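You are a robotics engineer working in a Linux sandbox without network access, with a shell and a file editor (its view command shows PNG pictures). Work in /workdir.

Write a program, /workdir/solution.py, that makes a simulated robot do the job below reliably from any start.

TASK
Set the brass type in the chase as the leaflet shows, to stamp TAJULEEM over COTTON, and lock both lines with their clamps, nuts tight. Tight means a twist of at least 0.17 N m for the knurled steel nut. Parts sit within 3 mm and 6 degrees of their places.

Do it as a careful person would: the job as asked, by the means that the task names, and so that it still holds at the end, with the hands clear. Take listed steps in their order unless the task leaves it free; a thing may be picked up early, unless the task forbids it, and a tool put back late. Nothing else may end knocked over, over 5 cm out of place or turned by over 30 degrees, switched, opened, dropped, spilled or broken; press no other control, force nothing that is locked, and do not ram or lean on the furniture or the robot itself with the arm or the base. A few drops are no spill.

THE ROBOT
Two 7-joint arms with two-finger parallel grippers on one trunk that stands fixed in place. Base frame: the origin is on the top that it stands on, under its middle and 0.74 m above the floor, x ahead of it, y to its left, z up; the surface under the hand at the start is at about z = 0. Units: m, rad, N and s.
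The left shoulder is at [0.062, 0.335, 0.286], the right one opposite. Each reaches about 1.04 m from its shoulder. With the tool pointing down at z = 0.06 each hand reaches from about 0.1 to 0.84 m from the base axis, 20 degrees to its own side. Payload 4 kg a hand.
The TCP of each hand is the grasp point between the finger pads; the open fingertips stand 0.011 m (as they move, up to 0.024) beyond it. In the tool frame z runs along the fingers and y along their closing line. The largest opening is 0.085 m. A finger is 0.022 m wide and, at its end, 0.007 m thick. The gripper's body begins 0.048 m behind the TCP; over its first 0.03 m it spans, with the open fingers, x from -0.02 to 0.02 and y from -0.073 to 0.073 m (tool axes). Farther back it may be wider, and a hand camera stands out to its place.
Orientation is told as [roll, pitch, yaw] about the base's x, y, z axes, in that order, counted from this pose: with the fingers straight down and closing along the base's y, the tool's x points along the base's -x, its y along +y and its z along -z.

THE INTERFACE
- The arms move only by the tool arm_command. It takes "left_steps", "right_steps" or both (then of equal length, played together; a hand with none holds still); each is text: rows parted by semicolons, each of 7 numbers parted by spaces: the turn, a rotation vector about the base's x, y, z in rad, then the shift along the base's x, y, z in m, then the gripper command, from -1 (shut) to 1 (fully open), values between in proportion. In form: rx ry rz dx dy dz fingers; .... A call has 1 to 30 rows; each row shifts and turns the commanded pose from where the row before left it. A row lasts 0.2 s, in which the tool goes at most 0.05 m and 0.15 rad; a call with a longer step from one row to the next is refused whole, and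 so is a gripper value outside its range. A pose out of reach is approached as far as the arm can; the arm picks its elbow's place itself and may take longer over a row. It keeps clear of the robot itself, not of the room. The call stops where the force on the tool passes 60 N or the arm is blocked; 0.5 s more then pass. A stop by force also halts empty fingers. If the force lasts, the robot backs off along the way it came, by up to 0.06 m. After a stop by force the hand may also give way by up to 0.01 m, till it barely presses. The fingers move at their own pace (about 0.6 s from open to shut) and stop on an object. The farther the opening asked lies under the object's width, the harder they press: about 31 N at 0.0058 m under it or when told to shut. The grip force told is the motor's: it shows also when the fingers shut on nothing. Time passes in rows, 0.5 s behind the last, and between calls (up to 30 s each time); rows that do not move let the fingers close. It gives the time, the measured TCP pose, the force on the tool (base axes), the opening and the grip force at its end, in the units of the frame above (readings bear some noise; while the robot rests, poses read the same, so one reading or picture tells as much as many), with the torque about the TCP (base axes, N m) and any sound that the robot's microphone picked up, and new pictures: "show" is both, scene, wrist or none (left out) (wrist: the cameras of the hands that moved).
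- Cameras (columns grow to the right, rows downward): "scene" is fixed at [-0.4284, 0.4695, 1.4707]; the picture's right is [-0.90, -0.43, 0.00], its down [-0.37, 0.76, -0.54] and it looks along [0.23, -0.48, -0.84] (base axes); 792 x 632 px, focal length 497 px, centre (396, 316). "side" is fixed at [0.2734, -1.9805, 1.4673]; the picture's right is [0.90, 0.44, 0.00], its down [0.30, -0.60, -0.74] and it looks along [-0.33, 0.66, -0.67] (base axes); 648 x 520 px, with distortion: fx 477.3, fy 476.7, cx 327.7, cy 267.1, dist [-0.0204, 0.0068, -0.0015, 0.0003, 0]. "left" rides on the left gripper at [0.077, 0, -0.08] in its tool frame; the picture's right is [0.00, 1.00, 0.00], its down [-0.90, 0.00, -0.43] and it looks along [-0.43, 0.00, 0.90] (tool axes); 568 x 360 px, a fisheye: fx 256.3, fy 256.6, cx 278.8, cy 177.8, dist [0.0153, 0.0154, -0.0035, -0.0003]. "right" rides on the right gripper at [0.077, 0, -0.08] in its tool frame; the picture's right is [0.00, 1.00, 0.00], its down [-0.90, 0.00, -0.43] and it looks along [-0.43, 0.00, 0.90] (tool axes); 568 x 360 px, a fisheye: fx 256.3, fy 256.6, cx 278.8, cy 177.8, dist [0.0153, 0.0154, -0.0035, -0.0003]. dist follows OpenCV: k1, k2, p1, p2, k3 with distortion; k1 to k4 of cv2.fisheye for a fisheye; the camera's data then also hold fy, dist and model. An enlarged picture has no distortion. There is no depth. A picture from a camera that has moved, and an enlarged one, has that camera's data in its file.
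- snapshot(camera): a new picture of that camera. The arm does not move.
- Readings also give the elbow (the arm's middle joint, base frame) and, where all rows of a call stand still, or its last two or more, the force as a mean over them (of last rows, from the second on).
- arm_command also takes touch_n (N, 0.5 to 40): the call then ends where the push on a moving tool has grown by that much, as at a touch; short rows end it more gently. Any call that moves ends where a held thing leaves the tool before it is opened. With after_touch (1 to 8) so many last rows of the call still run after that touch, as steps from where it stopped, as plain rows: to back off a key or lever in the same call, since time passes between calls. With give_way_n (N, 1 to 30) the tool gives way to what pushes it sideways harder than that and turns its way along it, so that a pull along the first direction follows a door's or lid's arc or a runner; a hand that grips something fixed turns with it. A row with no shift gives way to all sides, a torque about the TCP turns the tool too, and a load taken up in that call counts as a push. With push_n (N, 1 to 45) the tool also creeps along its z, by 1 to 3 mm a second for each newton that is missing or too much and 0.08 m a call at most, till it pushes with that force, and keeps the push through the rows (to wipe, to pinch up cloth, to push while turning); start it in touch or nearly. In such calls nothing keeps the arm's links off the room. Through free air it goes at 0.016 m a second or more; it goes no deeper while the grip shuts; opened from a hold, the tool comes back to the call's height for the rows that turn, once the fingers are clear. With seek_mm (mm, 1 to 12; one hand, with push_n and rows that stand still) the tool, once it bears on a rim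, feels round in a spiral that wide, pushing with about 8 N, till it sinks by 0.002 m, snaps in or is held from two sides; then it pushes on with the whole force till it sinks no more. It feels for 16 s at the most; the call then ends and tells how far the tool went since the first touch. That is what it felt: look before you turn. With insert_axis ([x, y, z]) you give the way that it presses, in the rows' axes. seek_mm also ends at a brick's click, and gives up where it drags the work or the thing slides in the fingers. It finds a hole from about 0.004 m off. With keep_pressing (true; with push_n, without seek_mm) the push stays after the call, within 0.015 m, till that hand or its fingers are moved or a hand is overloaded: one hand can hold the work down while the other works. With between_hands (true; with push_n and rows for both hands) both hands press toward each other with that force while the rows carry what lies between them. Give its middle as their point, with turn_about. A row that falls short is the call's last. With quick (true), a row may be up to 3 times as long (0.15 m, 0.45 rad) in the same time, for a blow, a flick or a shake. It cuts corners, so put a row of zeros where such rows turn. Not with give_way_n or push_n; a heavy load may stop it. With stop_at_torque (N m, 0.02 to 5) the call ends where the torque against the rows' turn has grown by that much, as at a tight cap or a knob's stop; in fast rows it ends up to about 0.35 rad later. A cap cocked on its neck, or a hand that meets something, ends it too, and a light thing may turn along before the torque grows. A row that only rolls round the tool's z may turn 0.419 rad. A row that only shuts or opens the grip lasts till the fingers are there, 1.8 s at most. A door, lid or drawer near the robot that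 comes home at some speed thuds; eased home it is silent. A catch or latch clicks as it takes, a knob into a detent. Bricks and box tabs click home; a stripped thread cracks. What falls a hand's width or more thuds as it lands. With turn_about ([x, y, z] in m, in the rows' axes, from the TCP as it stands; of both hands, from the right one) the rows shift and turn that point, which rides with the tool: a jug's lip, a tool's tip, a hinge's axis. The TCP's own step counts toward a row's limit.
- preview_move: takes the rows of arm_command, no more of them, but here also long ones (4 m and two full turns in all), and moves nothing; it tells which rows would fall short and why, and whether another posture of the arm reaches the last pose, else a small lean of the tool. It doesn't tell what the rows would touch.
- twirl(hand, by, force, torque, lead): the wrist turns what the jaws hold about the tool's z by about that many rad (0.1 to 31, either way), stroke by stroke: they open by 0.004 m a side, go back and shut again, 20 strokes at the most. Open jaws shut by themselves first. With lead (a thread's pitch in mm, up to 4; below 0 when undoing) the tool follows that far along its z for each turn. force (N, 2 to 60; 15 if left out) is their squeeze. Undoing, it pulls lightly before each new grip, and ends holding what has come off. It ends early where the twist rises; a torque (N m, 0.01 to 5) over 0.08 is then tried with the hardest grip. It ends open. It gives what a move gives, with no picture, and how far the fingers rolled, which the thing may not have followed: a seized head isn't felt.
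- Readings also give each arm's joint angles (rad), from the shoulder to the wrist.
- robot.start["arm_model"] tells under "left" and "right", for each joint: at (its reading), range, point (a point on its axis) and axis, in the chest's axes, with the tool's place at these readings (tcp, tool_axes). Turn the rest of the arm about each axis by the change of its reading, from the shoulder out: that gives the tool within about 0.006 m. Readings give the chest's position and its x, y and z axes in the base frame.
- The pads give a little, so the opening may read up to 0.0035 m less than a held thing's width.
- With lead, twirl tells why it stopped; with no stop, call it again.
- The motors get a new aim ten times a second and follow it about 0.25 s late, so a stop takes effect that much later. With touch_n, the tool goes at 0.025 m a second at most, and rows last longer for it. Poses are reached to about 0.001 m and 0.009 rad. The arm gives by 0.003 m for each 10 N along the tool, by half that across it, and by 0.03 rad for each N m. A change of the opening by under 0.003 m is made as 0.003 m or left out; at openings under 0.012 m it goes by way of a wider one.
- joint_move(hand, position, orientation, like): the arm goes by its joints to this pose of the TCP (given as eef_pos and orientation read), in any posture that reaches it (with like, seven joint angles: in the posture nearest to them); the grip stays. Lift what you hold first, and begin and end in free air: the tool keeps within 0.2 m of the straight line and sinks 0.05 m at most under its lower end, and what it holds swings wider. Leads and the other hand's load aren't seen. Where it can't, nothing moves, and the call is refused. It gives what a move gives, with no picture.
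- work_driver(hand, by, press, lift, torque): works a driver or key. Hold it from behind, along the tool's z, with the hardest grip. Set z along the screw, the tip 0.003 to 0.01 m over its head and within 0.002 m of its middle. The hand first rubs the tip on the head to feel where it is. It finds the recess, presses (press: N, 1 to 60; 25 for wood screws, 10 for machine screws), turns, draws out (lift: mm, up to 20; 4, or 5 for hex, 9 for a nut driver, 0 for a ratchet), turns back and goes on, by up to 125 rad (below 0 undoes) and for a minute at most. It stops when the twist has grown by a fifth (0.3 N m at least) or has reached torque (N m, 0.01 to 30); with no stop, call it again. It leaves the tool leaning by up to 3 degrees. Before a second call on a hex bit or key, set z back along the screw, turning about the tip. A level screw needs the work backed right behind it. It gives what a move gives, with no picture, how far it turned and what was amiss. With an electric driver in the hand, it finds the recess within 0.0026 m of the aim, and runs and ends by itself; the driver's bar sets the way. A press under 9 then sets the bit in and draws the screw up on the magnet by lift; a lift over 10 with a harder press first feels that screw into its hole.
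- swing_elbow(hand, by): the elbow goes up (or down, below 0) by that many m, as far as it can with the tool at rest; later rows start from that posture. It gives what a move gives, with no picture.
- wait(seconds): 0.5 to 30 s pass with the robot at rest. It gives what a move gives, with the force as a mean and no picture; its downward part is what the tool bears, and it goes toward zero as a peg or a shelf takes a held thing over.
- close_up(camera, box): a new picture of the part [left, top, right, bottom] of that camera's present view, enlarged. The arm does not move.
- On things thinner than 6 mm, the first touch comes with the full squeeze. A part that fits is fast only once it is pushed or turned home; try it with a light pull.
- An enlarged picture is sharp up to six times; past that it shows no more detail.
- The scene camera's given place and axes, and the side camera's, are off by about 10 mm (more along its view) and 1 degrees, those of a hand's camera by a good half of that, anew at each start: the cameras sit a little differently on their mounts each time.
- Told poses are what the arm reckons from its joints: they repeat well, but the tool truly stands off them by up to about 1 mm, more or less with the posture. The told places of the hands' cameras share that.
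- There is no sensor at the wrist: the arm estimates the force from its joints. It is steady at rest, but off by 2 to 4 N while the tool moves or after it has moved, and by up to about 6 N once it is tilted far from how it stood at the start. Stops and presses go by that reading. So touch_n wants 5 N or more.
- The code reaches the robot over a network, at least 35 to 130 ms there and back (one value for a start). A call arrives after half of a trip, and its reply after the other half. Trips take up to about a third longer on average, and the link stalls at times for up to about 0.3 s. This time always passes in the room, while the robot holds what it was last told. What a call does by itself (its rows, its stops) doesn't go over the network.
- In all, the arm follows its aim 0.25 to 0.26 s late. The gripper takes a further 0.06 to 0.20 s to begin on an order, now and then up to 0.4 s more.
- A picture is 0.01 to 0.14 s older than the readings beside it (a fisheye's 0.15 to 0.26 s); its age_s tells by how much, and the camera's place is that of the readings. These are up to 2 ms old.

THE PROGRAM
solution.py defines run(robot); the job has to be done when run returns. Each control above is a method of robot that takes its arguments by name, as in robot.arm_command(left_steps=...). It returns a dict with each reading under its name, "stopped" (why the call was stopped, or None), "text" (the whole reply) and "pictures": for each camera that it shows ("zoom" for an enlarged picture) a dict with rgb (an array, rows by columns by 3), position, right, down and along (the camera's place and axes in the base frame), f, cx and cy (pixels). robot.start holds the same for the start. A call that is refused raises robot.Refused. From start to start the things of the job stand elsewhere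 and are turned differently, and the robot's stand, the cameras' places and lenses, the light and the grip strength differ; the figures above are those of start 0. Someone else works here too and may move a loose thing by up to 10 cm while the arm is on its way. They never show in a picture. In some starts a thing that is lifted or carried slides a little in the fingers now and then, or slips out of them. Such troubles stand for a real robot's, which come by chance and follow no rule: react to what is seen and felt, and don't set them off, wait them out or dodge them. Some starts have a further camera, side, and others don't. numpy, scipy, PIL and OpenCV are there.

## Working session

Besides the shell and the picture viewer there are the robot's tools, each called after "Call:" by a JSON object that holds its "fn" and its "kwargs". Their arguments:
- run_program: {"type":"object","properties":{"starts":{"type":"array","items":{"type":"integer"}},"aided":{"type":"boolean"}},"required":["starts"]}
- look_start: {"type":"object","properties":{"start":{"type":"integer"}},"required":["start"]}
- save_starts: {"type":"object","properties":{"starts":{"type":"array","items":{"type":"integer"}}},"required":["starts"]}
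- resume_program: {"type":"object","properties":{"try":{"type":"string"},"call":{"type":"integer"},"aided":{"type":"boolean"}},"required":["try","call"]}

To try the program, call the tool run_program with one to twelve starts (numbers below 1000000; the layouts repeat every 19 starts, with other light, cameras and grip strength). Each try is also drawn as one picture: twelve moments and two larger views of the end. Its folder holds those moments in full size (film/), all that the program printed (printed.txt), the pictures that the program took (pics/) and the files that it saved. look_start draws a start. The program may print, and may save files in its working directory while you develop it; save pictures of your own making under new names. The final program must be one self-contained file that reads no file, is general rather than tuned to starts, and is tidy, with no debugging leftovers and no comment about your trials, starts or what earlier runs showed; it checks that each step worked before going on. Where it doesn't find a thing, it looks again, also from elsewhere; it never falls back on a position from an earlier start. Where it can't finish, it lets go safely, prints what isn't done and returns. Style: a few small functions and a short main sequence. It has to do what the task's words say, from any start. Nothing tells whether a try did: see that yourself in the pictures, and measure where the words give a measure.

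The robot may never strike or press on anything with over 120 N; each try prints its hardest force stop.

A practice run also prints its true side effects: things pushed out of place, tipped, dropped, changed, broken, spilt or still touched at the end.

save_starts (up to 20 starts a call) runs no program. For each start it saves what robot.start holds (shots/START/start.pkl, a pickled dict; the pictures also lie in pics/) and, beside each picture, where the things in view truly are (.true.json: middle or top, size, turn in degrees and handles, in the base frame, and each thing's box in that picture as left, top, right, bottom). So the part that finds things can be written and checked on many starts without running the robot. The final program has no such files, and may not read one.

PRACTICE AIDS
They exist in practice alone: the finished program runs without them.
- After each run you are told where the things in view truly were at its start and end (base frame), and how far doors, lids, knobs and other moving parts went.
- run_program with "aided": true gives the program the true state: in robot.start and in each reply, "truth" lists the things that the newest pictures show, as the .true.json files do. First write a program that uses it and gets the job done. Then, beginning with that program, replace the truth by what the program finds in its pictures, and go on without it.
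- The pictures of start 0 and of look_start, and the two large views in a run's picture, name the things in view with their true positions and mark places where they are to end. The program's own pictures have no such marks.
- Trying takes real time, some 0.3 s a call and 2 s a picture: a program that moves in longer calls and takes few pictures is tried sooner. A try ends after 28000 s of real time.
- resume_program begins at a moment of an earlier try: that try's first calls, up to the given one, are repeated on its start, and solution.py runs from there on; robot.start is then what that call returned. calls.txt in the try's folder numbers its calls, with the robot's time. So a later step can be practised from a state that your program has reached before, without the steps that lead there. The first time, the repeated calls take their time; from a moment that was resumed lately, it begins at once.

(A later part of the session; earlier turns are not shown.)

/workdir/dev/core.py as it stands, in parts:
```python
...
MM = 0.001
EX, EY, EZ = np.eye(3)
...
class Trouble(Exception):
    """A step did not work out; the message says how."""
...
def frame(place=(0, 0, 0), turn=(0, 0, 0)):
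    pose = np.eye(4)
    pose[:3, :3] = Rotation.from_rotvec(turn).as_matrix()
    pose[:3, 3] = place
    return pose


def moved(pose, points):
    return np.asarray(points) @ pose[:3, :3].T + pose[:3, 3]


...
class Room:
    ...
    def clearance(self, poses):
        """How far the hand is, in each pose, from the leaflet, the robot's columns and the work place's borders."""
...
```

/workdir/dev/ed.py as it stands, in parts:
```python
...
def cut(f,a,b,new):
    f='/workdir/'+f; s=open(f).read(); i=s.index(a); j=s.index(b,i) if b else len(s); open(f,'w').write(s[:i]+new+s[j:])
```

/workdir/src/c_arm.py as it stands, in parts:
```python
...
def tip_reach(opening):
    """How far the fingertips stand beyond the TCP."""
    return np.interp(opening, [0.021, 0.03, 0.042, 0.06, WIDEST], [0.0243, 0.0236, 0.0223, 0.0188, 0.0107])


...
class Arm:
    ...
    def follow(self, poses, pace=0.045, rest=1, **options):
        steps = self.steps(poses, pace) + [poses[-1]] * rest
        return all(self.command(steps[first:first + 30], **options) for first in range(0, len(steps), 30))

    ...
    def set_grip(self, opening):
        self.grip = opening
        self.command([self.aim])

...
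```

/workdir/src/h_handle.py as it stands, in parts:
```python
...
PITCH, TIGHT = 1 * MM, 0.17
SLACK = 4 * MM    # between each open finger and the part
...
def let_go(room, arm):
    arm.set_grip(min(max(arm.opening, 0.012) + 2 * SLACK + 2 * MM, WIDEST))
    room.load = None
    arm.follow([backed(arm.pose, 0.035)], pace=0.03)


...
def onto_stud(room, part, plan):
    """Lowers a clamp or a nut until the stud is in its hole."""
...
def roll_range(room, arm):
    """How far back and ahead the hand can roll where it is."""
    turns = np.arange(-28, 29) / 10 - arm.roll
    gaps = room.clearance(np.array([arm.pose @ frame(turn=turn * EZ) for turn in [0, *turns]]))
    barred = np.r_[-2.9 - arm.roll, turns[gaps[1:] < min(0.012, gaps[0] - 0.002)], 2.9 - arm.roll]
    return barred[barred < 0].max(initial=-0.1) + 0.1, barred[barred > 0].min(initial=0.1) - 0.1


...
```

```bash
cd /workdir && cat src/g_search.py src/z_main.py dev/try1.py dev/logger.py dev/build.sh dev/state.py
```

```text
# ---------------------------------------------------------------- finding the chase

def chase_in(view):
    """The rough pose of the chase: a grey oblong of its size with bench on both sides."""
    points = plan_points(frame([0.4, 0, RAILS * MM]), 0.5, 0.8, 2 * MM)
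    grey = cv2.morphologyEx(np.uint8(view.material_at(points) == STEEL), cv2.MORPH_CLOSE, np.ones((3, 3)))
    grey = cv2.morphologyEx(grey, cv2.MORPH_OPEN, np.ones((15, 15)))
    for outline in cv2.findContours(grey, cv2.RETR_EXTERNAL, cv2.CHAIN_APPROX_SIMPLE)[0]:
        (x, y), size, angle = cv2.minAreaRect(outline)
        if (np.abs(2 * MM * np.sort(size)[::-1] - CHASE.size[:2]) < [0.022, 0.018]).all():
            pose = frame([*points[round(y), round(x), :2], BENCH_TOP], np.radians(angle + 90 * np.argmax(size)) * EZ)
            beside = moved(pose, grid(np.linspace(-0.08, 0.08, 5), [-0.07, 0.07], [0]))
            if np.mean(view.material_at(beside) == BENCH) > 0.5:
                return pose
    return None


def find_chase(room):
    """Looks for the chase and the leaflet behind it, turning the raised hands until both show."""
    views = []
    for roll in (None, 0, 1.6, -1.6, 2.8, -2.8):
        for arm in room.arms:
            if roll is not None:
                lift = np.clip(0.4 - arm.pose[2, 3], 0, 0.1) * EZ
                arm.follow([frame(s * lift) @ arm.pose @ frame(turn=s * (roll - arm.roll) * EZ) for s in (0.5, 1)])
            views.append(arm.view())
        poses = [pose @ frame(turn=turn * EZ) for pose in map(chase_in, views) if pose is not None for turn in (0, np.pi)]
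        score, room.leaflet, room.middle = max(((*find_leaflet(pose, views), pose) for pose in poses),
                                               key=lambda found: found[0], default=(0, None, None))
        if score > 0.7:
            return
    raise Trouble('the chase was not found')


def find_leaflet(middle, views):
    """Finds the leaflet by its foot, a long straight border of the bench's green behind the chase."""
    step, found = 0.005, []
    x, y = np.meshgrid(np.arange(-49, 50) * step, np.arange(-4, 5) * step)
    pattern = np.where(np.abs(x) < LEAFLET[0], np.sign(y), -1.0 * (y < 0.011)).astype(np.float32)
    for yaw in np.radians(np.arange(-16, 17, 2)):
        plane = middle @ frame([0, 0.15, 0.02], yaw * EZ)
        points = plan_points(plane, 0.55, 0.13, step)
        materials = np.array([view.material_at(points) for view in views])
        covered = np.where((materials == BENCH).any(0), -1, (materials != UNSEEN).any(0)).astype(np.float32)
        _, score, _, (column, row) = cv2.minMaxLoc(cv2.matchTemplate(covered, pattern, cv2.TM_CCORR))
        found.append((score / np.abs(pattern).sum(), frame(points[row + 4, column + 49], yaw_of(plane) * EZ)))
    return max(found, key=lambda pair: pair[0])


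def calibrate(room, arm):
    """Finds how the hand's camera sits on its mount, and where the chase is, from pictures all round it."""
    start = room.middle if room.chase is None else room.chase
    bearing = np.arctan2(*(start[:3, 3] - arm.shoulder)[1::-1])
    views = []
    for yaw, side, lean, distance in [(0.9, 0, 0, 0.19), (2, 1, 0, 0.27), (3.1, 0, 0.6, 0.24), (4.2, -1, 0, 0.22),
                                      (5.3, 0, 0.3, 0.2)]:
        turn = (frame(turn=(bearing + yaw) * EZ) @ frame(turn=-lean * EY) @ DOWN)[:3, :3]
        sight = along(turn @ [-0.22, 0.45 * side, 1])
        views.append(room.look(moved(start, [0, 0, RAILS * MM]), distance, 0.125, arms=[arm],
                               cost=lambda rays, poses: sight(rays, poses) + 2 * norm(poses[:, :3, :3] - turn, axis=(1, 2))))
    views = [view for view in views if view]

    def placed(x, view):
        return view.pose @ frame(x[:3], x[3:6]) @ inv(view.pose) @ start @ frame([x[6], x[7], 0], x[8] * EZ)

    if len(views) < 3:
        return False
    blurs = np.repeat([8, 6, 4, 3, 2, 1.4, 1, 0.6, 0.4, 0.3], 2)
    x = align(CHASE, views, placed, np.repeat([0.006, 0.012, 0.01, 0.05], [3, 3, 2, 1]), blurs)
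    arm.camera_fix = arm.camera_fix @ inv(frame(x[:3], x[3:6]))
    poses = [start @ frame([x[6], x[7], 0], (x[8] + turn) * EZ) for turn in (0, np.pi)]
    fits = [np.mean([chase_seen(view, pose)[1] for view in views]) for pose in poses]
    print(arm.name, 'calibration', np.round(fits, 3), (x[:3] / MM).round(1), np.degrees(x[3:6]).round(2))  # DEV
    if max(fits) > 0.4 and room.chase is None:
        room.chase = poses[np.argmax(fits)]
    return max(fits) > 0.4


def chase_seen(view, chase, covers=()):
    """Where one view takes the chase to be, and how well it fits there."""
    def placed(x, _):
        return chase @ frame(x[:3], x[3:])

    spread = np.repeat([1.5 * MM, 0.004], 3)
    pose = placed(align(CHASE, [view], placed, spread, (1.5, 1.5, 1, 1, 0.6, 0.4, 0.3, 0.25), covers), view)
    return pose, edge_share(view, pose, CHASE, covers)


# ---------------------------------------------------------------- searching the bench

def survey(room, middles):
    """Notes all the parts that show from high above some points."""
    for middle in middles:
        view = room.look(middle, 0.38, 0.18, along(-EZ))
        if view:
            found = [part for part in spot(view, middle, 0.27, room.covers(room.chase)) if belongs(room, part)]
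            room.sightings = distinct(room.sightings + found)


def belongs(room, part):
    x, y, _ = moved(inv(room.middle), part.middle)
    return abs(x) < 0.58 and -0.42 < y < 0.32 and room.clearance(frame(part.middle + 0.03 * EZ)[None] @ DOWN) > -0.06


def tiles(room, xs, ys):
    points = moved(room.middle, np.reshape([(x, y, 0) for k, x in enumerate(xs) for y in ys[::(-1) ** k]], (-1, 3)))
    return np.maximum(points, [0.14, -9, -9])


def examine(room, sighting):
    """A close look at a thing from above and from aside; a fallen sort is read from all sides."""
    point, radius = sighting.middle, 0.028 + sighting.shape.size[0] / 2
    top = room.look(point, LOOK, radius, along(-EZ))
    if top is None:
        return None
    wide = top.arm.view()
    guess = guesses(top, point, sighting.shape.material, 20 * MM)[0]
    if guess.score < 0.5:
        return None
    second = room.look(guess.middle, LOOK, radius, aside(top, guess.middle), [top.arm])
    part = second and identify([top, second], guess.middle, sighting.shape.material)
    if not part or part.score < SURE:
        return None
    if part.name == 'block':
        looks = (room.look(part.middle, LOOK, radius, along(-plane[:3, 2] - EZ, 4)) for plane in sides(part))
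        part = next(filter(None, (read_sides(part, view) for view in looks if view)), part)
    part.views.append(wide)
    return part


def find(room, name):
    """Finds a loose part, or else a fallen sort that can't be read; searches the bench anew if need be."""
    for xs, ys in [((), ()), ((0.39, 0.13, -0.13, -0.39), (-0.19, 0.07)), ((-0.48, -0.25, 0, 0.25, 0.45), (-0.3, -0.07, 0.15))]:
        survey(room, tiles(room, xs, ys))
        examined, unread = [], []
        while True:
            left = [part for part in room.sightings if part.shape.material == SHAPES[name].material
                    and (part.name == name or not part.views and (xs or part.name == 'block') or part.name == 'block')
                    and all(norm(part.middle - place) > 8 * MM for place in examined)]
            if not left:
                break
            sighting = min(left, key=lambda part: part.rank() + (part.name != name))
            room.sightings.remove(sighting)
            part = examine(room, sighting)
            examined += [thing.middle for thing in (sighting, part) if thing]
            print('examined', sighting.name, sighting.middle.round(3), round(sighting.score, 2), '->', part and (part.name, round(part.score, 2)))  # DEV
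            if part is None and sighting.name == name and sighting.score > 0.8:
                survey(room, [sighting.middle])
            if part and part.name == name:
                return part
            if part:
                room.sightings.append(part)
                unread += [part] * (part.name == 'block')
        if unread:
            room.sightings.remove(unread[0])
            return unread[0]
    raise Missing(f'no {name} was found')


# ---------------------------------------------------------------- the job

LINES = {CHANNEL: [*'TAJULEEM'], -CHANNEL: ['spacer', *'COTTON', 'spacer']}
ATTEMPTS = 12
PLAY = 0.15    # mm left between neighbours


def slots():
    """Each part's name and its pose in the chase, in the leaflet's order."""
    for y, names in LINES.items():
        x = STOP
        for name in names:
            width = SHAPES[name].size[0] / MM + PLAY
            yield name, frame(np.array([x - width / 2, y, FLOOR]) * MM)
            x -= width
    for name, x, z in [('clamp', STUD - HOLE, FLOOR), ('nut', STUD, FLOOR + TAIL)]:
        for y in LINES:
            yield name, frame(np.array([x, y, z]) * MM)


def empty_hand(room):
    """After a mishap: puts back what is still in the fingers, and draws the hand up."""
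    if room.load:
        part, plan = room.load
        try:
            check_hold(part, plan)
            put_down(room, part, plan._replace(goal=part.pose))
        except Trouble:
            let_go(room, plan.arm)
    for arm in room.arms:
        if arm.pose[2, 3] < SWEEP:
            arm.follow([backed(arm.pose, 0.035)], pace=0.03)


def shift(room, part, turn_over):
    plan = shifting_plan(room, part, turn_over)
    print('shift', turn_over, plan and plan.goal[:3, 3].round(3))  # DEV
    if plan is None:
        raise Trouble(f'there is no way to take hold of the {part.name}')
    take(room, part, plan)
    put_down(room, part, plan)


def set_part(room, name, slot):
    """Brings one part to its slot, by way of a bare spot if the hand can't do it in one go."""
    seat = {'clamp': seat_clamp, 'nut': seat_nut}.get(name, seat_type)
    room.doubt, unread = 0.0, 0
    for _ in range(ATTEMPTS):
        part = find(room, name)
        try:
            plan = part.name == name and seating_plan(room, part, slot)
            if not plan:
                shift(room, part, turn_over=part.name == 'block' and unread % 2)
                unread += part.name == 'block'
                continue
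            take(room, part, plan)
            seat(room, part, plan)
            if not sits_right(room, part, plan):
                raise Trouble(f'the {name} does not sit right')
            room.locked.append((part.shape, slot))
            return
        except Trouble as trouble:
            print('Trying again:', trouble)
            empty_hand(room)
            survey(room, [part.middle])
            room.doubt += 0.15
    raise Trouble(f'the {name} could not be set')


def run(robot):
    t0 = _time.process_time()
    if STATE: room, first = resumed(robot)
    else:
        room, first = Room(Logged(robot)), 0
        find_chase(room)
        for arm in room.arms: calibrate(room, arm)
    for k, (name, slot) in list(enumerate(slots()))[first:]:
        print('==', k, name, 'call', room.robot.n, 'cpu', round(_time.process_time() - t0)); save_state(room, k)
        set_part(room, name, slot)


import pickle as _pickle, time as _time
class Logged:
    """dev only: records every call and reply"""
    def __init__(self, robot):
        self._r = robot; self.start = robot.start; self.Refused = robot.Refused
        self._f = open('log.pkl', 'wb'); self.n = 0; self.truth = robot.start.get('truth')
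        self._put('start', {}, robot.start)
    def _put(self, name, kw, reply):
        if isinstance(reply, dict):
            reply = dict(reply)
            reply['pictures'] = {c: {**p, 'rgb': cv2.imencode('.png', p['rgb'])[1]} for c, p in reply.get('pictures', {}).items()}
        _pickle.dump((name, kw, reply), self._f); self._f.flush()
    def note(self, *what): _pickle.dump(('note', {}, what), self._f); self._f.flush()
    def __getattr__(self, name):
        def call(**kw):
            self.n += 1
            try: reply = getattr(self._r, name)(**kw)
            except self.Refused as e:
                self._put(name, kw, str(e)); raise
            self._put(name, kw, reply); self.last = reply
            if reply.get('truth'): self.truth = reply['truth']
            return reply
        return call


def save_state(room, k):
    start = dict(room.robot.start); start.pop('truth', None)
    start['pictures'] = {c: {**p, 'rgb': p['rgb'].shape} for c, p in start['pictures'].items()}
    room.robot.note('state', room.robot.n, k, dict(
        start=start, room=(room.middle, room.leaflet, room.chase), locked=[(s.name, p) for s, p in room.locked],
        sightings=[(FACES.index(p.face), p.pose, p.score) for p in room.sightings],
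        arms=[{a: getattr(arm, a) for a in ('camera_fix', 'bench_colour', 'grip', 'parked', 'aim')} for arm in room.arms]))


def resumed(robot):
    import base64, zlib
    n, k, state = _pickle.loads(zlib.decompress(base64.b64decode(STATE)))
    now, start = robot.start, state['start']
    start['pictures'] = {c: {**p, 'rgb': np.zeros(p['rgb'], np.uint8)} for c, p in start['pictures'].items()}
    class Shim:
        def __getattr__(self, name): return start if name == 'start' else getattr(robot, name)
    room = Room(Logged(Shim())); room.robot.n = n
    room.middle, room.leaflet, room.chase = state['room']
    room.locked = [(SHAPES[s], p) for s, p in state['locked']]
    room.sightings = [Part(FACES[f], p, s) for f, p, s in state['sightings']]
    for arm, values in zip(room.arms, state['arms']):
        arm.read(now); arm.__dict__.update(values)
    return room, k
STATE = None
#!/bin/bash
# usage: build.sh [tail]  -> core.py (clean) and solution.py (clean + dev tail)
cd /workdir
cat src/*.py > dev/core.py
if [ -n "$1" ]; then cat dev/core.py dev/logger.py dev/$1 > solution.py; else cp dev/core.py solution.py; fi
python3 -m py_compile solution.py && wc -l dev/core.py
# usage: state.py run k  -> appends STATE for slot k to solution.py, prints the call number
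import sys,pickle,base64,zlib
f=open(f'/workdir/runs/{sys.argv[1]}/log.pkl','rb'); k=int(sys.argv[2]); got=None
while True:
    try: name,kw,r=pickle.load(f)
    except EOFError: break
    if name=='note' and r[0]=='state' and r[2]==k: got=r[1:]; break
open('/workdir/solution.py','a').write(f'\nSTATE = {base64.b64encode(zlib.compress(pickle.dumps(got)))!r}\n'); print('call',got[0])
```

```bash
cd /workdir && cat src/h_handle.py; grep -v "stroke" runs/019_start2/printed.txt | head -40; grep stroke runs/019_start2/printed.txt | sed -n '120,200p' | cut -c1-60 | tail -12
```

```text
# ---------------------------------------------------------------- choosing a hold

PITCH, TIGHT = 1 * MM, 0.17
SLACK = 4 * MM    # between each open finger and the part
Plan = collections.namedtuple('Plan', 'cost arm grip width goal')


def finger_points(width, slack):
    """Points on the outside of the fingers, in the tool's frame."""
    ys = width / 2 + slack + np.array([0, 8 * MM])
    return grid(np.linspace(-0.011, 0.011, 4), [*ys, *-ys], tip_reach(width) - np.array([0, 4, 8, 13, 19, 26]) * MM)


def hand_points(width):
    """Points on the open fingers, and a little way outside the rest of the hand."""
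    links = grid([-0.022, 0.022], np.array([-1, -0.5, 0.5, 1]) * (width / 2 + 0.04), [-0.008, -0.03])
    return np.r_[finger_points(width, SLACK) * [1.1, 1, 1], links, HAND_POINTS[4:] * [1.12, 1.12, 1] + [0, 0, 0.006]]


def holds(part):
    """For each way that the hand may point: poses of the tool in the part's frame, and how poorly each holds."""
    shape = part.shape
    cloud = grid(*[np.arange(low + 0.75 * MM, high, 1.5 * MM) for low, high in zip(shape.low, shape.high)])
    cloud = cloud[within(cloud, shape.blocks)] - shape.middle
    for axis, sign, angle in itertools.product(range(3), (1, -1), np.radians(np.arange(0, 360, 10))):
        y = sign * np.eye(3)[axis]
        z = Rotation.from_rotvec(angle * y).apply(np.eye(3)[axis - 1])
        if part.pose[2, :3] @ z > -0.48 or axis == 2 and shape.name == 'clamp':
            continue
        turn, width = np.c_[np.cross(y, z), y, z], shape.size[axis]
        face = (cloud[np.abs(cloud[:, axis]) < 0.76 * MM] @ turn)[:, ::2]
        face = np.unique(face.round(5), axis=0)
        offsets = grid(np.arange(-24, 25, 1.0) * MM, face[:, 1].min() + np.arange(3, 17) * MM)
        apart = face - offsets[:, None]
        touching = (np.abs(apart[..., 0]) < 0.011) & (apart[..., 1] < 0)
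        area = 2.25 * touching.sum(1) + 1e-3
        poor = 60 / area + 20 * np.abs(touching @ face[:, 0] * 2.25 / area) + 12 * np.abs(offsets[:, 0])
        poses = np.tile(frame(), (len(offsets), 1, 1))
        poses[:, :3, :3] = turn
        poses[:, :3, 3] = shape.middle + (offsets - [0, tip_reach(width)]) @ turn[:, ::2].T
        order = np.argsort(poor)[:np.sum(area > 55)]
        for spin in shape.alike[:3 if shape.name == 'nut' else 1]:
            yield spin @ poses[order], poor[order], width


def best_plan(room, part, goals, suits, extra=None):
    """The easiest way to take a part to one of the goals, which differ only in place and bearing."""
    plans = []
    for grips, poor, width in holds(part):
        fit = suits(goals[0] @ grips, width) & (all_moved(part.pose @ grips, finger_points(width, 0))[..., 2].min(1) > 0)
        if fit.any():
            fit[fit] = room.free(all_moved(part.pose @ grips[fit], hand_points(width)), part.views).all(1)
        if fit.any():
            grip = grips[fit.argmax()]
            for arm in room.arms:
                costs = poor[fit.argmax()] + room.effort(arm, (part.pose @ grip)[None]) + room.effort(arm, goals @ grip)
                costs += room.doubt * room.chance.random(len(goals)) + (0 if extra is None else extra(goals @ grip, width))
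                plans.append(Plan(costs.min(), arm, grip, width, goals[costs.argmin()]))
    return min([plan for plan in plans if plan.cost < 8], key=lambda plan: plan.cost, default=None)


def seating_plan(room, part, slot):
    """A plan that takes a part straight to its slot, with the hand upright and clear of the type before it."""
    def suits(tools, width):
        local = inv(room.chase @ slot) @ tools
        upright = local[:, 2, 2] < -0.999
        if part.name == 'nut':
            return upright & (norm(local[:, :2, 3], axis=1) < 0.1 * MM)
        tips = all_moved(local, finger_points(width, 0))
        return (upright & (np.abs(local[:, 1, 1]) > 0.999) & (tips[..., 0].max(1) < part.shape.high[0] - 1.5 * MM)
                & (tips[..., 2].min(1) > (RAILS + 1.9) * MM - slot[2, 3]))

    goals = room.chase @ slot @ part.shape.alike
    plans = [best_plan(room, part, group, suits) for group in ([goals] if part.name == 'nut' else goals[:, None])]
    return min(filter(None, plans), key=lambda plan: plan.cost, default=None)


def resting_poses(part, turn_over):
    """How a part may be put down on the bench, in order of choice: upright, as it lies, or on a side."""
    up = part.pose[2, :3]
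    lying = np.eye(3)[np.abs(up).argmax()] * np.sign(up[np.abs(up).argmax()])
    upright = max((pose[:3, 2] for pose in part.shape.alike), key=up.__matmul__)
    choices = [EX, EY] if turn_over or up @ upright < -0.7 else [upright, lying]
    for axis in (axis for axis in choices if np.abs(axis) @ part.shape.size < 0.03):
        pose = frame()
        pose[:3, :3] = Rotation.align_vectors([EZ], [axis])[0].as_matrix()
        corners = moved(pose, part.shape.corners)
        yield frame([*-moved(pose, part.shape.middle)[:2], -corners[:, 2].min()]) @ pose


def shifting_plan(room, part, turn_over):
    """A plan that takes a part to a bare spot near the chase."""
    view = room.look(tiles(room, [0], [-0.1])[0], 0.38, 0.2, along(-EZ))
    if view is None:
        return None
    views = [view, view.arm.view()]
    spots = moved(room.middle, grid(np.arange(-6, 7) * 0.04, [-0.2, -0.17, -0.14, -0.11, -0.09, 0.09], [0]))
    disc = np.array([(*point, 2 * MM) for scale in (0.2, 0.45, 0.7, 1) for point in circle(0, 0, scale, 16)])
    spots = spots[room.free(spots[:, None] + disc * [*[0.022 + part.shape.size[0] / 2] * 2, 1], views).all(1)]
    hands = np.array([[frame(place + 0.04 * EZ, yaw * EZ) @ DOWN for yaw in np.arange(8) * np.pi / 4]
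                      for place in [room.chase[:3, 3], *spots]])
    efforts = np.array([np.median([room.effort(arm, poses) for poses in hands], axis=1) for arm in room.arms])
    awkward = (efforts[:, :1] + efforts[:, 1:]).min(0) + 2 * norm(spots - room.chase[:3, 3], axis=1)
    sites = np.array([frame(spot, yaw * EZ) for spot in spots for yaw in np.arange(12) * np.pi / 6])

    def suits(tools, width):
        return all_moved(tools, hand_points(width))[..., 2].min(1) > BENCH_TOP + 1.5 * MM

    def extra(tools, width):
        return np.repeat(awkward, 12) + 9 * ~room.free(all_moved(tools, hand_points(width)[::3]), views).all(1)

    plans = (best_plan(room, part, sites @ rest, suits, extra) for rest in resting_poses(part, turn_over) if len(sites))
    return next(filter(None, plans), None)


# ---------------------------------------------------------------- handling

def reach(room, arm, pose):
    if not room.travel(arm, pose):
        raise Trouble(f'the {arm.name} hand did not get there')


def backed(pose, distance):
    return pose @ frame(-distance * EZ)


def holding(plan):
    return -4 * MM < plan.arm.opening - plan.width < 1.5 * MM


def check_hold(part, plan):
    if not holding(plan):
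        raise Trouble(f'the {part.name} slipped out of the fingers')


def take(room, part, plan):
    """Picks a part up, after a last look from right above it."""
    arm = plan.arm
    arm.grip = plan.width + 2 * SLACK
    reach(room, arm, backed(part.pose @ plan.grip, 0.035))
    seen = fitted(part, [arm.view(part.middle, 0.02 + part.shape.size[0] / 2)], SLIGHT)
    print('take', arm.name, round(plan.cost, 2), 'seen', round(seen.score, 2), ((seen.middle - part.middle) / MM).round(1))  # DEV
    if seen.score < 0.45:
        raise Trouble(f'the {part.name} is no longer where it was')
    goal = frame((seen.middle - part.middle) * [1, 1, 0]) @ part.pose @ plan.grip
    arm.follow([backed(goal, 0.022)], rest=0)
    arm.follow([goal], rest=2, touch_n=9)
    if not near(arm.pose, goal, 2 * MM, 0.03):
        raise Trouble(f'the fingers met something beside the {part.name}')
    arm.set_grip(0)
    room.load = part, plan
    print('gripped', round(arm.opening / MM, 1), round(plan.width / MM, 1), (inv(goal) @ arm.pose)[:3, 3].round(4))  # DEV
    if not holding(plan):
        raise Trouble(f'the fingers missed the {part.name}')
    arm.follow([frame(0.02 * EZ) @ arm.pose], pace=0.02, rest=0)


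def in_hand(room, part, plan):
    """Where the part sits in the fingers, as a picture shows it."""
    arm = plan.arm
    expected = Part(part.face, arm.pose @ inv(plan.grip))
    check_hold(part, plan)
    view = arm.view(expected.middle, 0.02 + part.shape.size[0] / 2)
    tries = [expected, match(part.face, view, expected.pose @ part.face.pose, 8 * MM)]
    return max((fitted(guess, [view], GRIPPED, on_bench=False) for guess in tries), key=lambda part: part.score)


def let_go(room, arm):
    arm.set_grip(min(max(arm.opening, 0.012) + 2 * SLACK + 2 * MM, WIDEST))
    room.load = None
    arm.follow([backed(arm.pose, 0.035)], pace=0.03)


def put_down(room, part, plan):
    """Stands the part in the hand on the bench."""
    arm, tool = plan.arm, plan.goal @ plan.grip
    reach(room, arm, frame(0.03 * EZ) @ tool)
    check_hold(part, plan)
    arm.follow([frame(2 * MM * EZ) @ tool], touch_n=7)
    arm.feel(-EZ, 8 * MM)
    let_go(room, arm)
    room.sightings.append(Part(part.face, plan.goal, 1.0))


class Target:
    """The pose of the tool that brings the part, as it is held, into its slot; found while hovering near it."""

    def __init__(self, room, part, plan, back=0):
        arm = plan.arm
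        reach(room, arm, frame((0.042 - plan.goal[2, 3]) * EZ - back * MM * room.chase[:3, 0]) @ plan.goal @ plan.grip)
        held = in_hand(room, part, plan)
        self.chase, fit = chase_below(room, arm, (held.pose, part.shape.blocks))
        slid = inv(arm.pose @ inv(plan.grip)) @ held.pose
        print('aim', round(held.score, 2), (slid[:3, 3] / MM).round(1), np.degrees(turn_of(slid)).round(1), 'chase', round(fit, 2), ((inv(room.chase) @ self.chase)[:3, 3] / MM).round(1), np.degrees(turn_of(inv(room.chase) @ self.chase)).round(2))  # DEV
        if held.score < 0.45 or fit < 0.3:
            raise Trouble(f'the {part.name} could not be made out over the chase')
        self.goal = self.chase @ inv(room.chase) @ plan.goal
        if near(slid, frame(), 1, 0.03):
            self.tool = frame(moved(self.goal, part.shape.middle) - held.middle) @ arm.pose
        else:
            self.tool = self.goal @ inv(held.pose) @ arm.pose
        if not room.clear_of_chase(moved(self.tool, finger_points(plan.width, 0)), self.chase, 0.3 * MM).all():
            raise Trouble(f'the {part.name} has slid too far in the fingers')

    def at(self, *offset):
        """The tool's pose, shifted by some mm along the chase's axes."""
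        return frame(self.chase[:3, :3] @ offset * MM) @ self.tool

    def height(self, arm):
        return (arm.pose - self.tool)[2, 3] / MM

    def report(self, arm, what):  # DEV
        print(' ', what, ((inv(self.chase) @ arm.pose - inv(self.chase) @ self.tool)[:3, 3] / MM).round(1), arm.force.round(1))  # DEV


def chase_below(room, arm, cover):
    return chase_seen(arm.view(moved(arm.pose, [0.05, 0, 0.05]), 0.1), room.chase, room.covers(room.chase) + [cover])


def lower(arm, target, x, name):
    """Lowers what the hand holds until it bears on the floor of the channel."""
    arm.follow([target.at(x, 0, 2)], touch_n=8)
    felt = arm.feel(-EZ, 8 * MM)
    target.report(arm, 'floor')  # DEV
    if not felt or target.height(arm) > 4:
        arm.follow([target.at(x, 0, 34)])
        raise Trouble(f'the {name} did not go in')


def seat_type(room, part, plan):
    """Lowers a piece into its channel and slides it up to the piece before it."""
    arm, target, forward = plan.arm, Target(room, part, plan, back=5), room.chase[:3, 0]
    arm.follow([target.at(-5, 0, 28)])
    lower(arm, target, -5, part.name)
    height = target.height(arm) + 1.4
    arm.follow([target.at(-5, 0, height)], rest=0)
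    arm.follow([target.at(-0.5, 0, height)], pace=0.003)
    arm.feel(forward, 5 * MM)
    target.report(arm, 'slid')  # DEV
    arm.follow([frame(-1 * MM * forward - 1.8 * MM * EZ) @ arm.aim])
    let_go(room, arm)


def onto_stud(room, part, plan):
    """Lowers a clamp or a nut until the stud is in its hole."""
    arm, top = plan.arm, STUD_TOP - (plan.goal - room.chase)[2, 3] / MM
    for x, y in [(0, 0), (0, 0), *circle(0, 0, 1.5, 4)]:
        target = Target(room, part, plan)
        arm.follow([target.at(x, y, top + 4)])
        arm.feel(-EZ, 9.6 * MM)
        target.report(arm, 'stud')  # DEV
        if target.height(arm) < top - 1.2 and (part.name == 'nut' or in_hand(room, part, plan).pose[2, 2] > 0.998):
            return target
    raise Trouble(f'the {part.name} did not go onto its stud')


def seat_clamp(room, part, plan):
    lower(plan.arm, onto_stud(room, part, plan), 0, part.name)
    let_go(room, plan.arm)


def roll_range(room, arm):
    """How far back and ahead the hand can roll where it is."""
    turns = np.arange(-28, 29) / 10 - arm.roll
    gaps = room.clearance(np.array([arm.pose @ frame(turn=turn * EZ) for turn in [0, *turns]]))
    barred = np.r_[-2.9 - arm.roll, turns[gaps[1:] < min(0.012, gaps[0] - 0.002)], 2.9 - arm.roll]
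    return barred[barred < 0].max(initial=-0.1) + 0.1, barred[barred > 0].min(initial=0.1) - 0.1


def roll(arm, angle, depth=0.0, **options):
    return arm.follow([arm.aim @ frame(s * depth * EZ, s * angle * EZ) for s in np.arange(1, 9) / 8], **options)


def twist_reached(arm):
    """Grips the nut hard and turns it in small steps; gives the greatest twist that this took."""
    slack, twists = arm.twist, [0]
    arm.set_grip(0)
    while len(twists) < 14 and max(twists) < 1.6 * TIGHT:
        roll(arm, 0.05)
        twists.append(arm.twist - slack)
    print('  twists', round(slack, 2), np.round(twists, 2))  # DEV
    return max(twists)


def seat_nut(room, part, plan):
    """Puts a nut on its stud and screws it down, stroke by stroke, until it is tight."""
    arm, target = plan.arm, onto_stud(room, part, plan)
    room.load = None
    back, ahead = roll_range(room, arm)
    start = arm.aim @ frame(turn=back * EZ)
    start[:3, 3] = moved(target.goal, [0, 0, 5 * MM + tip_reach(plan.width)])
    print('  range', round(back, 1), round(ahead, 1))  # DEV
    stroke, turned = ahead, 0.0
    while turned < 12 * 2 * np.pi:
        before = arm.roll
        free = roll(arm, stroke, 1 * MM + PITCH * stroke / (2 * np.pi), stop_at_torque=TIGHT)
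        turned += max(arm.roll - before, 0.5)
        print('  stroke', free, round(turned, 1), round(arm.twist, 2), arm.force.round(1), arm.opening)  # DEV
        arm.set_grip(plan.width + 2 * SLACK + 2 * MM)
        arm.follow([frame((start - arm.aim)[:3, 3]) @ arm.aim], rest=0)
        roll(arm, before + stroke - (ahead - back) - arm.roll)
        if not free and twist_reached(arm) > 1.25 * TIGHT:
            let_go(room, arm)
            return
        arm.set_grip(plan.width - 3 * MM)
        stroke = roll_range(room, arm)[1]
    let_go(room, arm)
    raise Trouble('the nut did not get tight')


def sits_right(room, part, plan):
    """Whether a picture shows the part in its place."""
    chase, _ = chase_below(room, plan.arm, (plan.goal, part.shape.blocks))
    expected = Part(part.face, chase @ inv(room.chase) @ plan.goal)
    view = plan.arm.view(expected.middle, 0.02 + part.shape.size[0] / 2)
    seen = fitted(expected, [view], LOOSE / 2, room.covers(chase) + [(chase, CHASE.blocks)], on_bench=False)
    off = inv(expected.pose) @ seen.pose  # DEV
    print('sits', round(seen.score, 2), (off[:3, 3] / MM).round(1), np.degrees(turn_of(off)).round(1))  # DEV
    return seen.score > 0.5 and near(seen.pose, expected.pose, 2 * MM, 0.07)
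== 18 nut call 598 cpu 0
examined nut [0.451 0.309 0.009] 0.96 -> ('nut', np.float64(0.81))
take left 0.47 seen 0.83 [ 0.   0.7 -0.2]
gripped 23.6 23.4 [-0.0002 -0.0002  0.0001]
aim 0.73 [ 0.1 -0.  -0.2] [-0.  -0.1 -0. ] chase 0.63 [0.4 0.4 0.6] [-0.02  0.05  0.04]
  stud [-0.1 -0.1  6.3] [-0.4  0.5  3.5]
  range 0.0 0.0
Trying again: the nut did not get tight
examined nut [0.23  0.125 0.009] 0.94 -> ('nut', np.float64(0.78))
take right 1.13 seen 0.82 [-0.8 -0.8 -0.1]
gripped 23.9 23.4 [-0.      0.0008 -0.0004]
aim 0.77 [-0.1  0.6 -0.5] [-0.   0.5  0. ] chase 0.59 [ 1.5 -0.4  0.7] [ 0.03 -0.06 -0.18]
  stud [-0.2  0.2 16.1] [-1.2  2.5  4.1]
aim 0.73 [-0.1  0.3 -0.3] [-0.   0.7  0. ] chase 0.61 [ 1.5 -0.3  0.7] [ 0.03 -0.07 -0.21]
  stud [-0.5  0.4 16.1] [-1.6  2.   3.9]
aim 0.76 [-0.3  0.7 -0.2] [-0.   0.2  0. ] chase 0.63 [1.6 0.1 0.7] [ 0.03 -0.07 -0.21]
  stud [ 1.1  0.3 15.7] [-1.8  1.3  5.3]
aim 0.77 [-0.4  0.7 -0.1] [-0.   0.2  0. ] chase 0.63 [1.6 0.  0.7] [ 0.03 -0.07 -0.21]
  stud [-0.5  1.7 15.5] [-1.1  1.5  4.6]
aim 0.78 [-0.3  1.  -0.1] [ 0.   0.1 -0. ] chase 0.63 [ 1.6 -0.   0.6] [ 0.03 -0.07 -0.2 ]
  stud [-1.1  0.1 15.3] [-0.8 -0.5  5.9]
aim 0.77 [0.1 0.9 0.2] [ 0. -0. -0.] chase 0.61 [ 1.6 -0.2  0.7] [ 0.04 -0.06 -0.2 ]
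  stud [-0.4 -1.3 15.1] [-0.8  1.1  3.6]
Trying again: the nut did not go onto its stud
examined nut [0.23  0.124 0.006] 1.0 -> ('nut', np.float64(0.79))
take right 0.37 seen 0.82 [-0.5 -0.1 -0.3]
gripped 23.9 23.4 [-0.0001  0.0002 -0.    ]
aim 0.74 [ 0.1  0.4 -0.2] [-0.  -0.1 -0. ] chase 0.72 [ 1.4 -1.   0.5] [ 0.01 -0.1  -0.19]
  stud [-0.4 -0.1 16.1] [0.3 1.5 3.6]
aim 0.75 [-0.1  0.5 -0.5] [ 0.   0.1 -0. ] chase 0.68 [ 1.6 -0.7  0.2] [ 0.01 -0.14 -0.22]
  stud [-0.1  0.1 15.8] [-1.1  1.7  2.4]
aim 0.77 [-0.2  0.4 -0.1] [ 0.  0. -0.] chase 0.64 [ 1.6 -0.6  0.3] [-0.   -0.12 -0.22]
  stud [ 1.   0.  15.8] [-1.6  2.1  2.8]
aim 0.78 [-0.2  0.3  0. ] [ 0.  0. -0.] chase 0.67 [ 1.4 -0.5  0.5] [-0.01 -0.12 -0.23]
  stud [-0.1  2.  15.6] [-0.4  0.1  4.3]
aim 0.77 [0.2 0.5 0.5] [ 0.   0.1 -0. ] chase 0.68 [ 1.4 -0.7  0.5] [ 0.   -0.12 -0.22]
  stud [-1.3  0.3 16. ] [-1.1  0.1  5.2]
aim 0.76 [0.3 0.6 0.5] [-0.   0.1  0. ] chase 0.67 [ 1.5 -0.7  0.4] [ 0.   -0.12 -0.22]
  stud [ 0.7 -1.4 15.9] [-1.6 -1.7  5. ]
Trying again: the nut did not go onto its stud
  stroke True 70.0 0.1 [-0.3  0.9  1.3] 0.0236
  stroke True 70.5 0.17 [-0.2  1.8  2.9] 0.0236
  stroke True 71.0 0.14 [0.1 1.8 3. ] 0.0236
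  stroke True 71.5 0.07 [0.1 1.4 3.5] 0.0236
  stroke True 72.0 0.08 [0.7 1.6 3.6] 0.0236
  stroke True 72.5 0.04 [0.5 1.5 3.7] 0.0236
  stroke True 73.0 0.09 [1.1 0.9 3.6] 0.0236
  stroke True 73.5 0.07 [2.  0.2 0.8] 0.0236
  stroke True 74.0 0.09 [0.2 1.2 2.1] 0.0236
  stroke True 74.5 0.08 [0.4 1.5 2.4] 0.0236
  stroke True 75.0 0.04 [0.7 1.6 1.7] 0.0236
  stroke True 75.5 0.02 [0.2 1.6 2.7] 0.0236
```

```bash
cd /workdir/dev && cat ed.py && python3 - <<'EOF'
from ed import *
cut('h_handle.py' if False else 'h_handle', 'def roll_range', 'def sits_right', '') if False else None
EOF
```

```text
def sub(f,a,b):
    f='/workdir/'+f; s=open(f).read(); assert s.count(a)==1,(f,a,s.count(a)); open(f,'w').write(s.replace(a,b))
def cut(f,a,b,new):
    f='/workdir/'+f; s=open(f).read(); i=s.index(a); j=s.index(b,i) if b else len(s); open(f,'w').write(s[:i]+new+s[j:])
```

```bash
cd /workdir/dev && python3 - <<'EOF'
from ed import *
cut('src/h_handle.py', 'def roll_range', 'def sits_right', '''def roll_range(room, arm):
    """How far back and ahead the hand can roll where it is."""
    turns = np.arange(-70, 71) / 10
    gaps = room.clearance(np.array([arm.pose @ frame(turn=turn * EZ) for turn in [0, *turns]]))
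    barred = turns[(gaps[1:] < min(0.012, gaps[0] - 0.002)) | (np.abs(turns + arm.roll) > 2.85)]
    return barred[barred < 0].max() + 0.1, barred[barred > 0].min() - 0.1


def roll(arm, angle, depth=0.0, **options):
    return arm.follow([arm.aim @ frame(s * depth * EZ, s * angle * EZ) for s in np.arange(1, 9) / 8], **options)


def twist_reached(arm):
    """Shuts the fingers on the nut and turns it in small steps; gives the greatest twist that this took."""
    slack, twists = arm.twist, [0]
    arm.set_grip(0)
    ws = []  # DEV
    while len(twists) < 14 and max(twists) < 1.7 * TIGHT:
        roll(arm, 0.05)
        twists.append(arm.twist - slack)
        ws.append(arm.opening * 1000)  # DEV
    print('  twists', round(slack, 2), np.round(twists, 2), np.round(ws, 1))  # DEV
    return max(twists)


def screw_down(room, arm, seat, width):
    """Turns a nut on its stud, stroke by stroke, until two fresh grips in a row find it tight."""
    start = moved(seat, [0, 0, 5 * MM + tip_reach(width)])
    turned, proofs = 0.0, 0
    while proofs < 2 and turned < 12 * 2 * np.pi:
        arm.set_grip(width + 2 * SLACK + 2 * MM)
        arm.follow([frame(start - arm.aim[:3, 3]) @ arm.aim], rest=0)
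        roll(arm, roll_range(room, arm)[0] if not proofs else -0.1)
        before = arm.roll
        proofs = (proofs + 1) * (twist_reached(arm) > 1.3 * TIGHT)
        if not proofs:
            stroke = roll_range(room, arm)[1]
            free = roll(arm, stroke, 1 * MM + PITCH * stroke / (2 * np.pi), stop_at_torque=TIGHT)
            print('  stroke', free, round(stroke, 1), round(turned + arm.roll - before, 1), round(arm.twist, 2), arm.force.round(1), arm.opening)  # DEV
        turned += max(arm.roll - before, 1)
    let_go(room, arm)
    if proofs < 2:
        raise Trouble('the nut did not get tight')


def seat_nut(room, part, plan):
    target = onto_stud(room, part, plan)
    room.load = None
    screw_down(room, plan.arm, target.goal, plan.width)


''')
EOF
cd /workdir && dev/build.sh try1.py && python3 dev/state.py 014_start2 18
```

```text
1370 dev/core.py
call 598
```

Call:
{"fn": "resume_program", "kwargs": {"try": "014_start2", "call": 598}}

```text
start 2: the program crashed; ended at 2744 s after 1978 calls; force stops 0; side effects: none; picture: runs/020_start2/film.png
truly, at the start (base frame, m): brass t letter middle [0.207, -0.195, 0.012], turned -105.0 degrees; brass a letter middle [0.234, -0.091, 0.012], turned -72.0 degrees; brass j letter middle [0.266, 0.024, 0.012], turned -152.0 degrees; brass u letter middle [0.442, -0.275, 0.012], turned 156.0 degrees; brass l letter middle [0.173, 0.164, 0.012], turned 35.0 degrees; brass e letter middle [0.454, 0.011, 0.012], turned 76.0 degrees; brass e letter middle [0.196, 0.046, 0.012], turned 165.0 degrees; brass m letter middle [0.254, 0.218, 0.012], turned 4.0 degrees; blue wedge clamp middle [0.13, 0.244, 0.01], turned -16.0 degrees; blank spacer middle [0.44, 0.185, 0.01], turned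 -45.0 degrees; brass c letter middle [0.402, 0.503, 0.012], turned -153.0 degrees; brass o letter middle [0.316, -0.195, 0.02], turned 49.0 degrees; brass t letter middle [0.365, 0.385, 0.02], turned 34.0 degrees; brass t letter middle [0.341, -0.145, 0.022], turned 95.0 degrees; brass o letter middle [0.209, 0.004, 0.012], turned 148.0 degrees; brass n letter middle [0.444, -0.044, 0.012], turned 72.0 degrees
truly, at the end (base frame, m): brass t letter middle [0.381, 0.001, 0.02], turned -90.0 degrees; brass a letter middle [0.381, 0.016, 0.02], turned -90.0 degrees; brass j letter middle [0.381, 0.03, 0.02], turned -90.0 degrees; brass u letter middle [0.381, 0.044, 0.02], turned -90.0 degrees; brass l letter middle [0.381, 0.058, 0.02], turned -90.0 degrees; brass e letter middle [0.381, 0.07, 0.02], turned -90.0 degrees; brass e letter middle [0.381, 0.084, 0.02], turned -90.0 degrees; brass m letter middle [0.381, 0.1, 0.02], turned -90.0 degrees; blue wedge clamp middle [0.329, 0.139, 0.018], turned -90.0 degrees; blank spacer middle [0.329, 0.0, 0.018], turned 90.0 degrees; brass c letter middle [0.329, 0.013, 0.02], turned -90.0 degrees; brass o letter middle [0.329, 0.074, 0.02], turned 90.0 degrees; brass t letter middle [0.329, 0.058, 0.02], turned -90.0 degrees; brass t letter middle [0.329, 0.044, 0.02], turned -90.0 degrees; brass o letter middle [0.329, 0.029, 0.02], turned 90.0 degrees; brass n letter middle [0.329, 0.09, 0.02], turned 90.0 degrees
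d not go onto its stud
examined nut [0.234 0.126 0.006] 1.0 -> ('nut', np.float64(0.78))
take right 0.45 seen 0.83 [-0.3 -0.7 -0.2]
gripped 22.9 23.4 [ 0.0005  0.0002 -0.0003]
aim 0.64 [-0.2  0.1 -0.7] [ 0.  -0.4  0. ] chase 0.6 [ 0.8 -1.3 -0. ] [-0.02 -0.01 -0.21]
  stud [-0.9 -0.1 15.7] [-1.9  0.6  5.2]
aim 0.65 [ 0.1 -0.2 -0.3] [ 0.  -0.8  0. ] chase 0.64 [ 1.3 -0.2 -0. ] [-0.02  0.01 -0.2 ]
  stud [-0.7 -0.1 16.2] [-2.   0.5  6.7]
aim 0.66 [-0.  -0.1 -0.2] [ 0.  -0.6  0. ] chase 0.65 [ 1.3 -0.2  0.1] [-0.01  0.01 -0.2 ]
  stud [ 0.9  0.3 16. ] [-1.8  1.4  4.5]
aim 0.66 [-0.1 -0.1 -0.2] [ 0.  -0.5  0. ] chase 0.64 [ 1.3 -0.2 -0.1] [-0.02  0.01 -0.21]
  stud [-0.2  1.1 15.7] [-1.6  0.9  6.2]
aim 0.67 [-0.1 -0.2 -0.1] [ 0.  -0.4  0. ] chase 0.63 [ 1.3 -0.3 -0.2] [-0.02  0.01 -0.19]
  stud [-1.4 -0.2 15.6] [ 0.6 -0.2  4.7]
aim 0.64 [-0.4  0.1 -0.2] [ 0.  -0.2  0. ] chase 0.61 [ 1.3 -0.4 -0.2] [-0.02  0.01 -0.19]
  stud [ 0.5 -1.6 15.5] [ 0.4 -1.1  4.8]
Trying again: the nut did not go onto its stud
examined nut [0.234 0.126 0.006] 1.0 -> ('nut', np.float64(0.78))
take right 0.75 seen 0.83 [ 0.1 -0.5 -0.4]
gripped 22.9 23.4 [-0.0002 -0.0004 -0.0002]
aim 0.69 [-0.1  0.  -0.9] [-0.   0.3  0. ] chase 0.64 [ 1.1 -0.2  0. ] [ 0.01  0.02 -0.18]
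  stud [-0.4  0.3 15.1] [-2.   1.   5.8]
aim 0.66 [ 0.3  0.2 -1.3] [ 0.  -0.3  0. ] chase 0.61 [ 0.8 -0.3  0. ] [ 0.01  0.02 -0.16]
  stud [-0.3  0.6 14.7] [-1.7  0.6  5.5]
aim 0.67 [ 0.2  0.2 -0.9] [-0.  -0.4 -0. ] chase 0.63 [ 0.9 -0.3  0.1] [ 0.02  0.01 -0.17]
  stud [ 1.5  0.4 15. ] [-0.8  0.   4.6]
aim 0.65 [ 0.4  0.1 -1. ] [-0.  -0.5 -0. ] chase 0.64 [ 0.8 -0.3  0.1] [ 0.01  0.02 -0.17]
  stud [-0.1  1.7 14.7] [-2.2  0.3  7. ]
aim 0.67 [ 0.1 -0.  -0.5] [-0.  -0.2 -0. ] chase 0.63 [ 1.1 -0.3  0. ] [-0.    0.03 -0.18]
  stud [-1.   0.3 15.2] [-0.4  1.8  5.9]
aim 0.65 [ 0.6 -0.1  0.1] [ 0.  -0.5  0. ] chase 0.64 [ 0.9 -0.2  0.3] [ 0.    0.04 -0.15]
  stud [ 0.2 -1.2 15.5] [ 0.1 -0.1  7.4]
Trying again: the nut did not go onto its stud
Traceback (most recent call last):
  File "solution.py", line 1433, in run
    set_part(room, name, slot)
    ~~~~~~~~^^^^^^^^^^^^^^^^^^
  File "solution.py", line 1370, in set_part
    raise Trouble(f'the {name} could not be set')
<run_path>.Trouble: the nut could not be set
```

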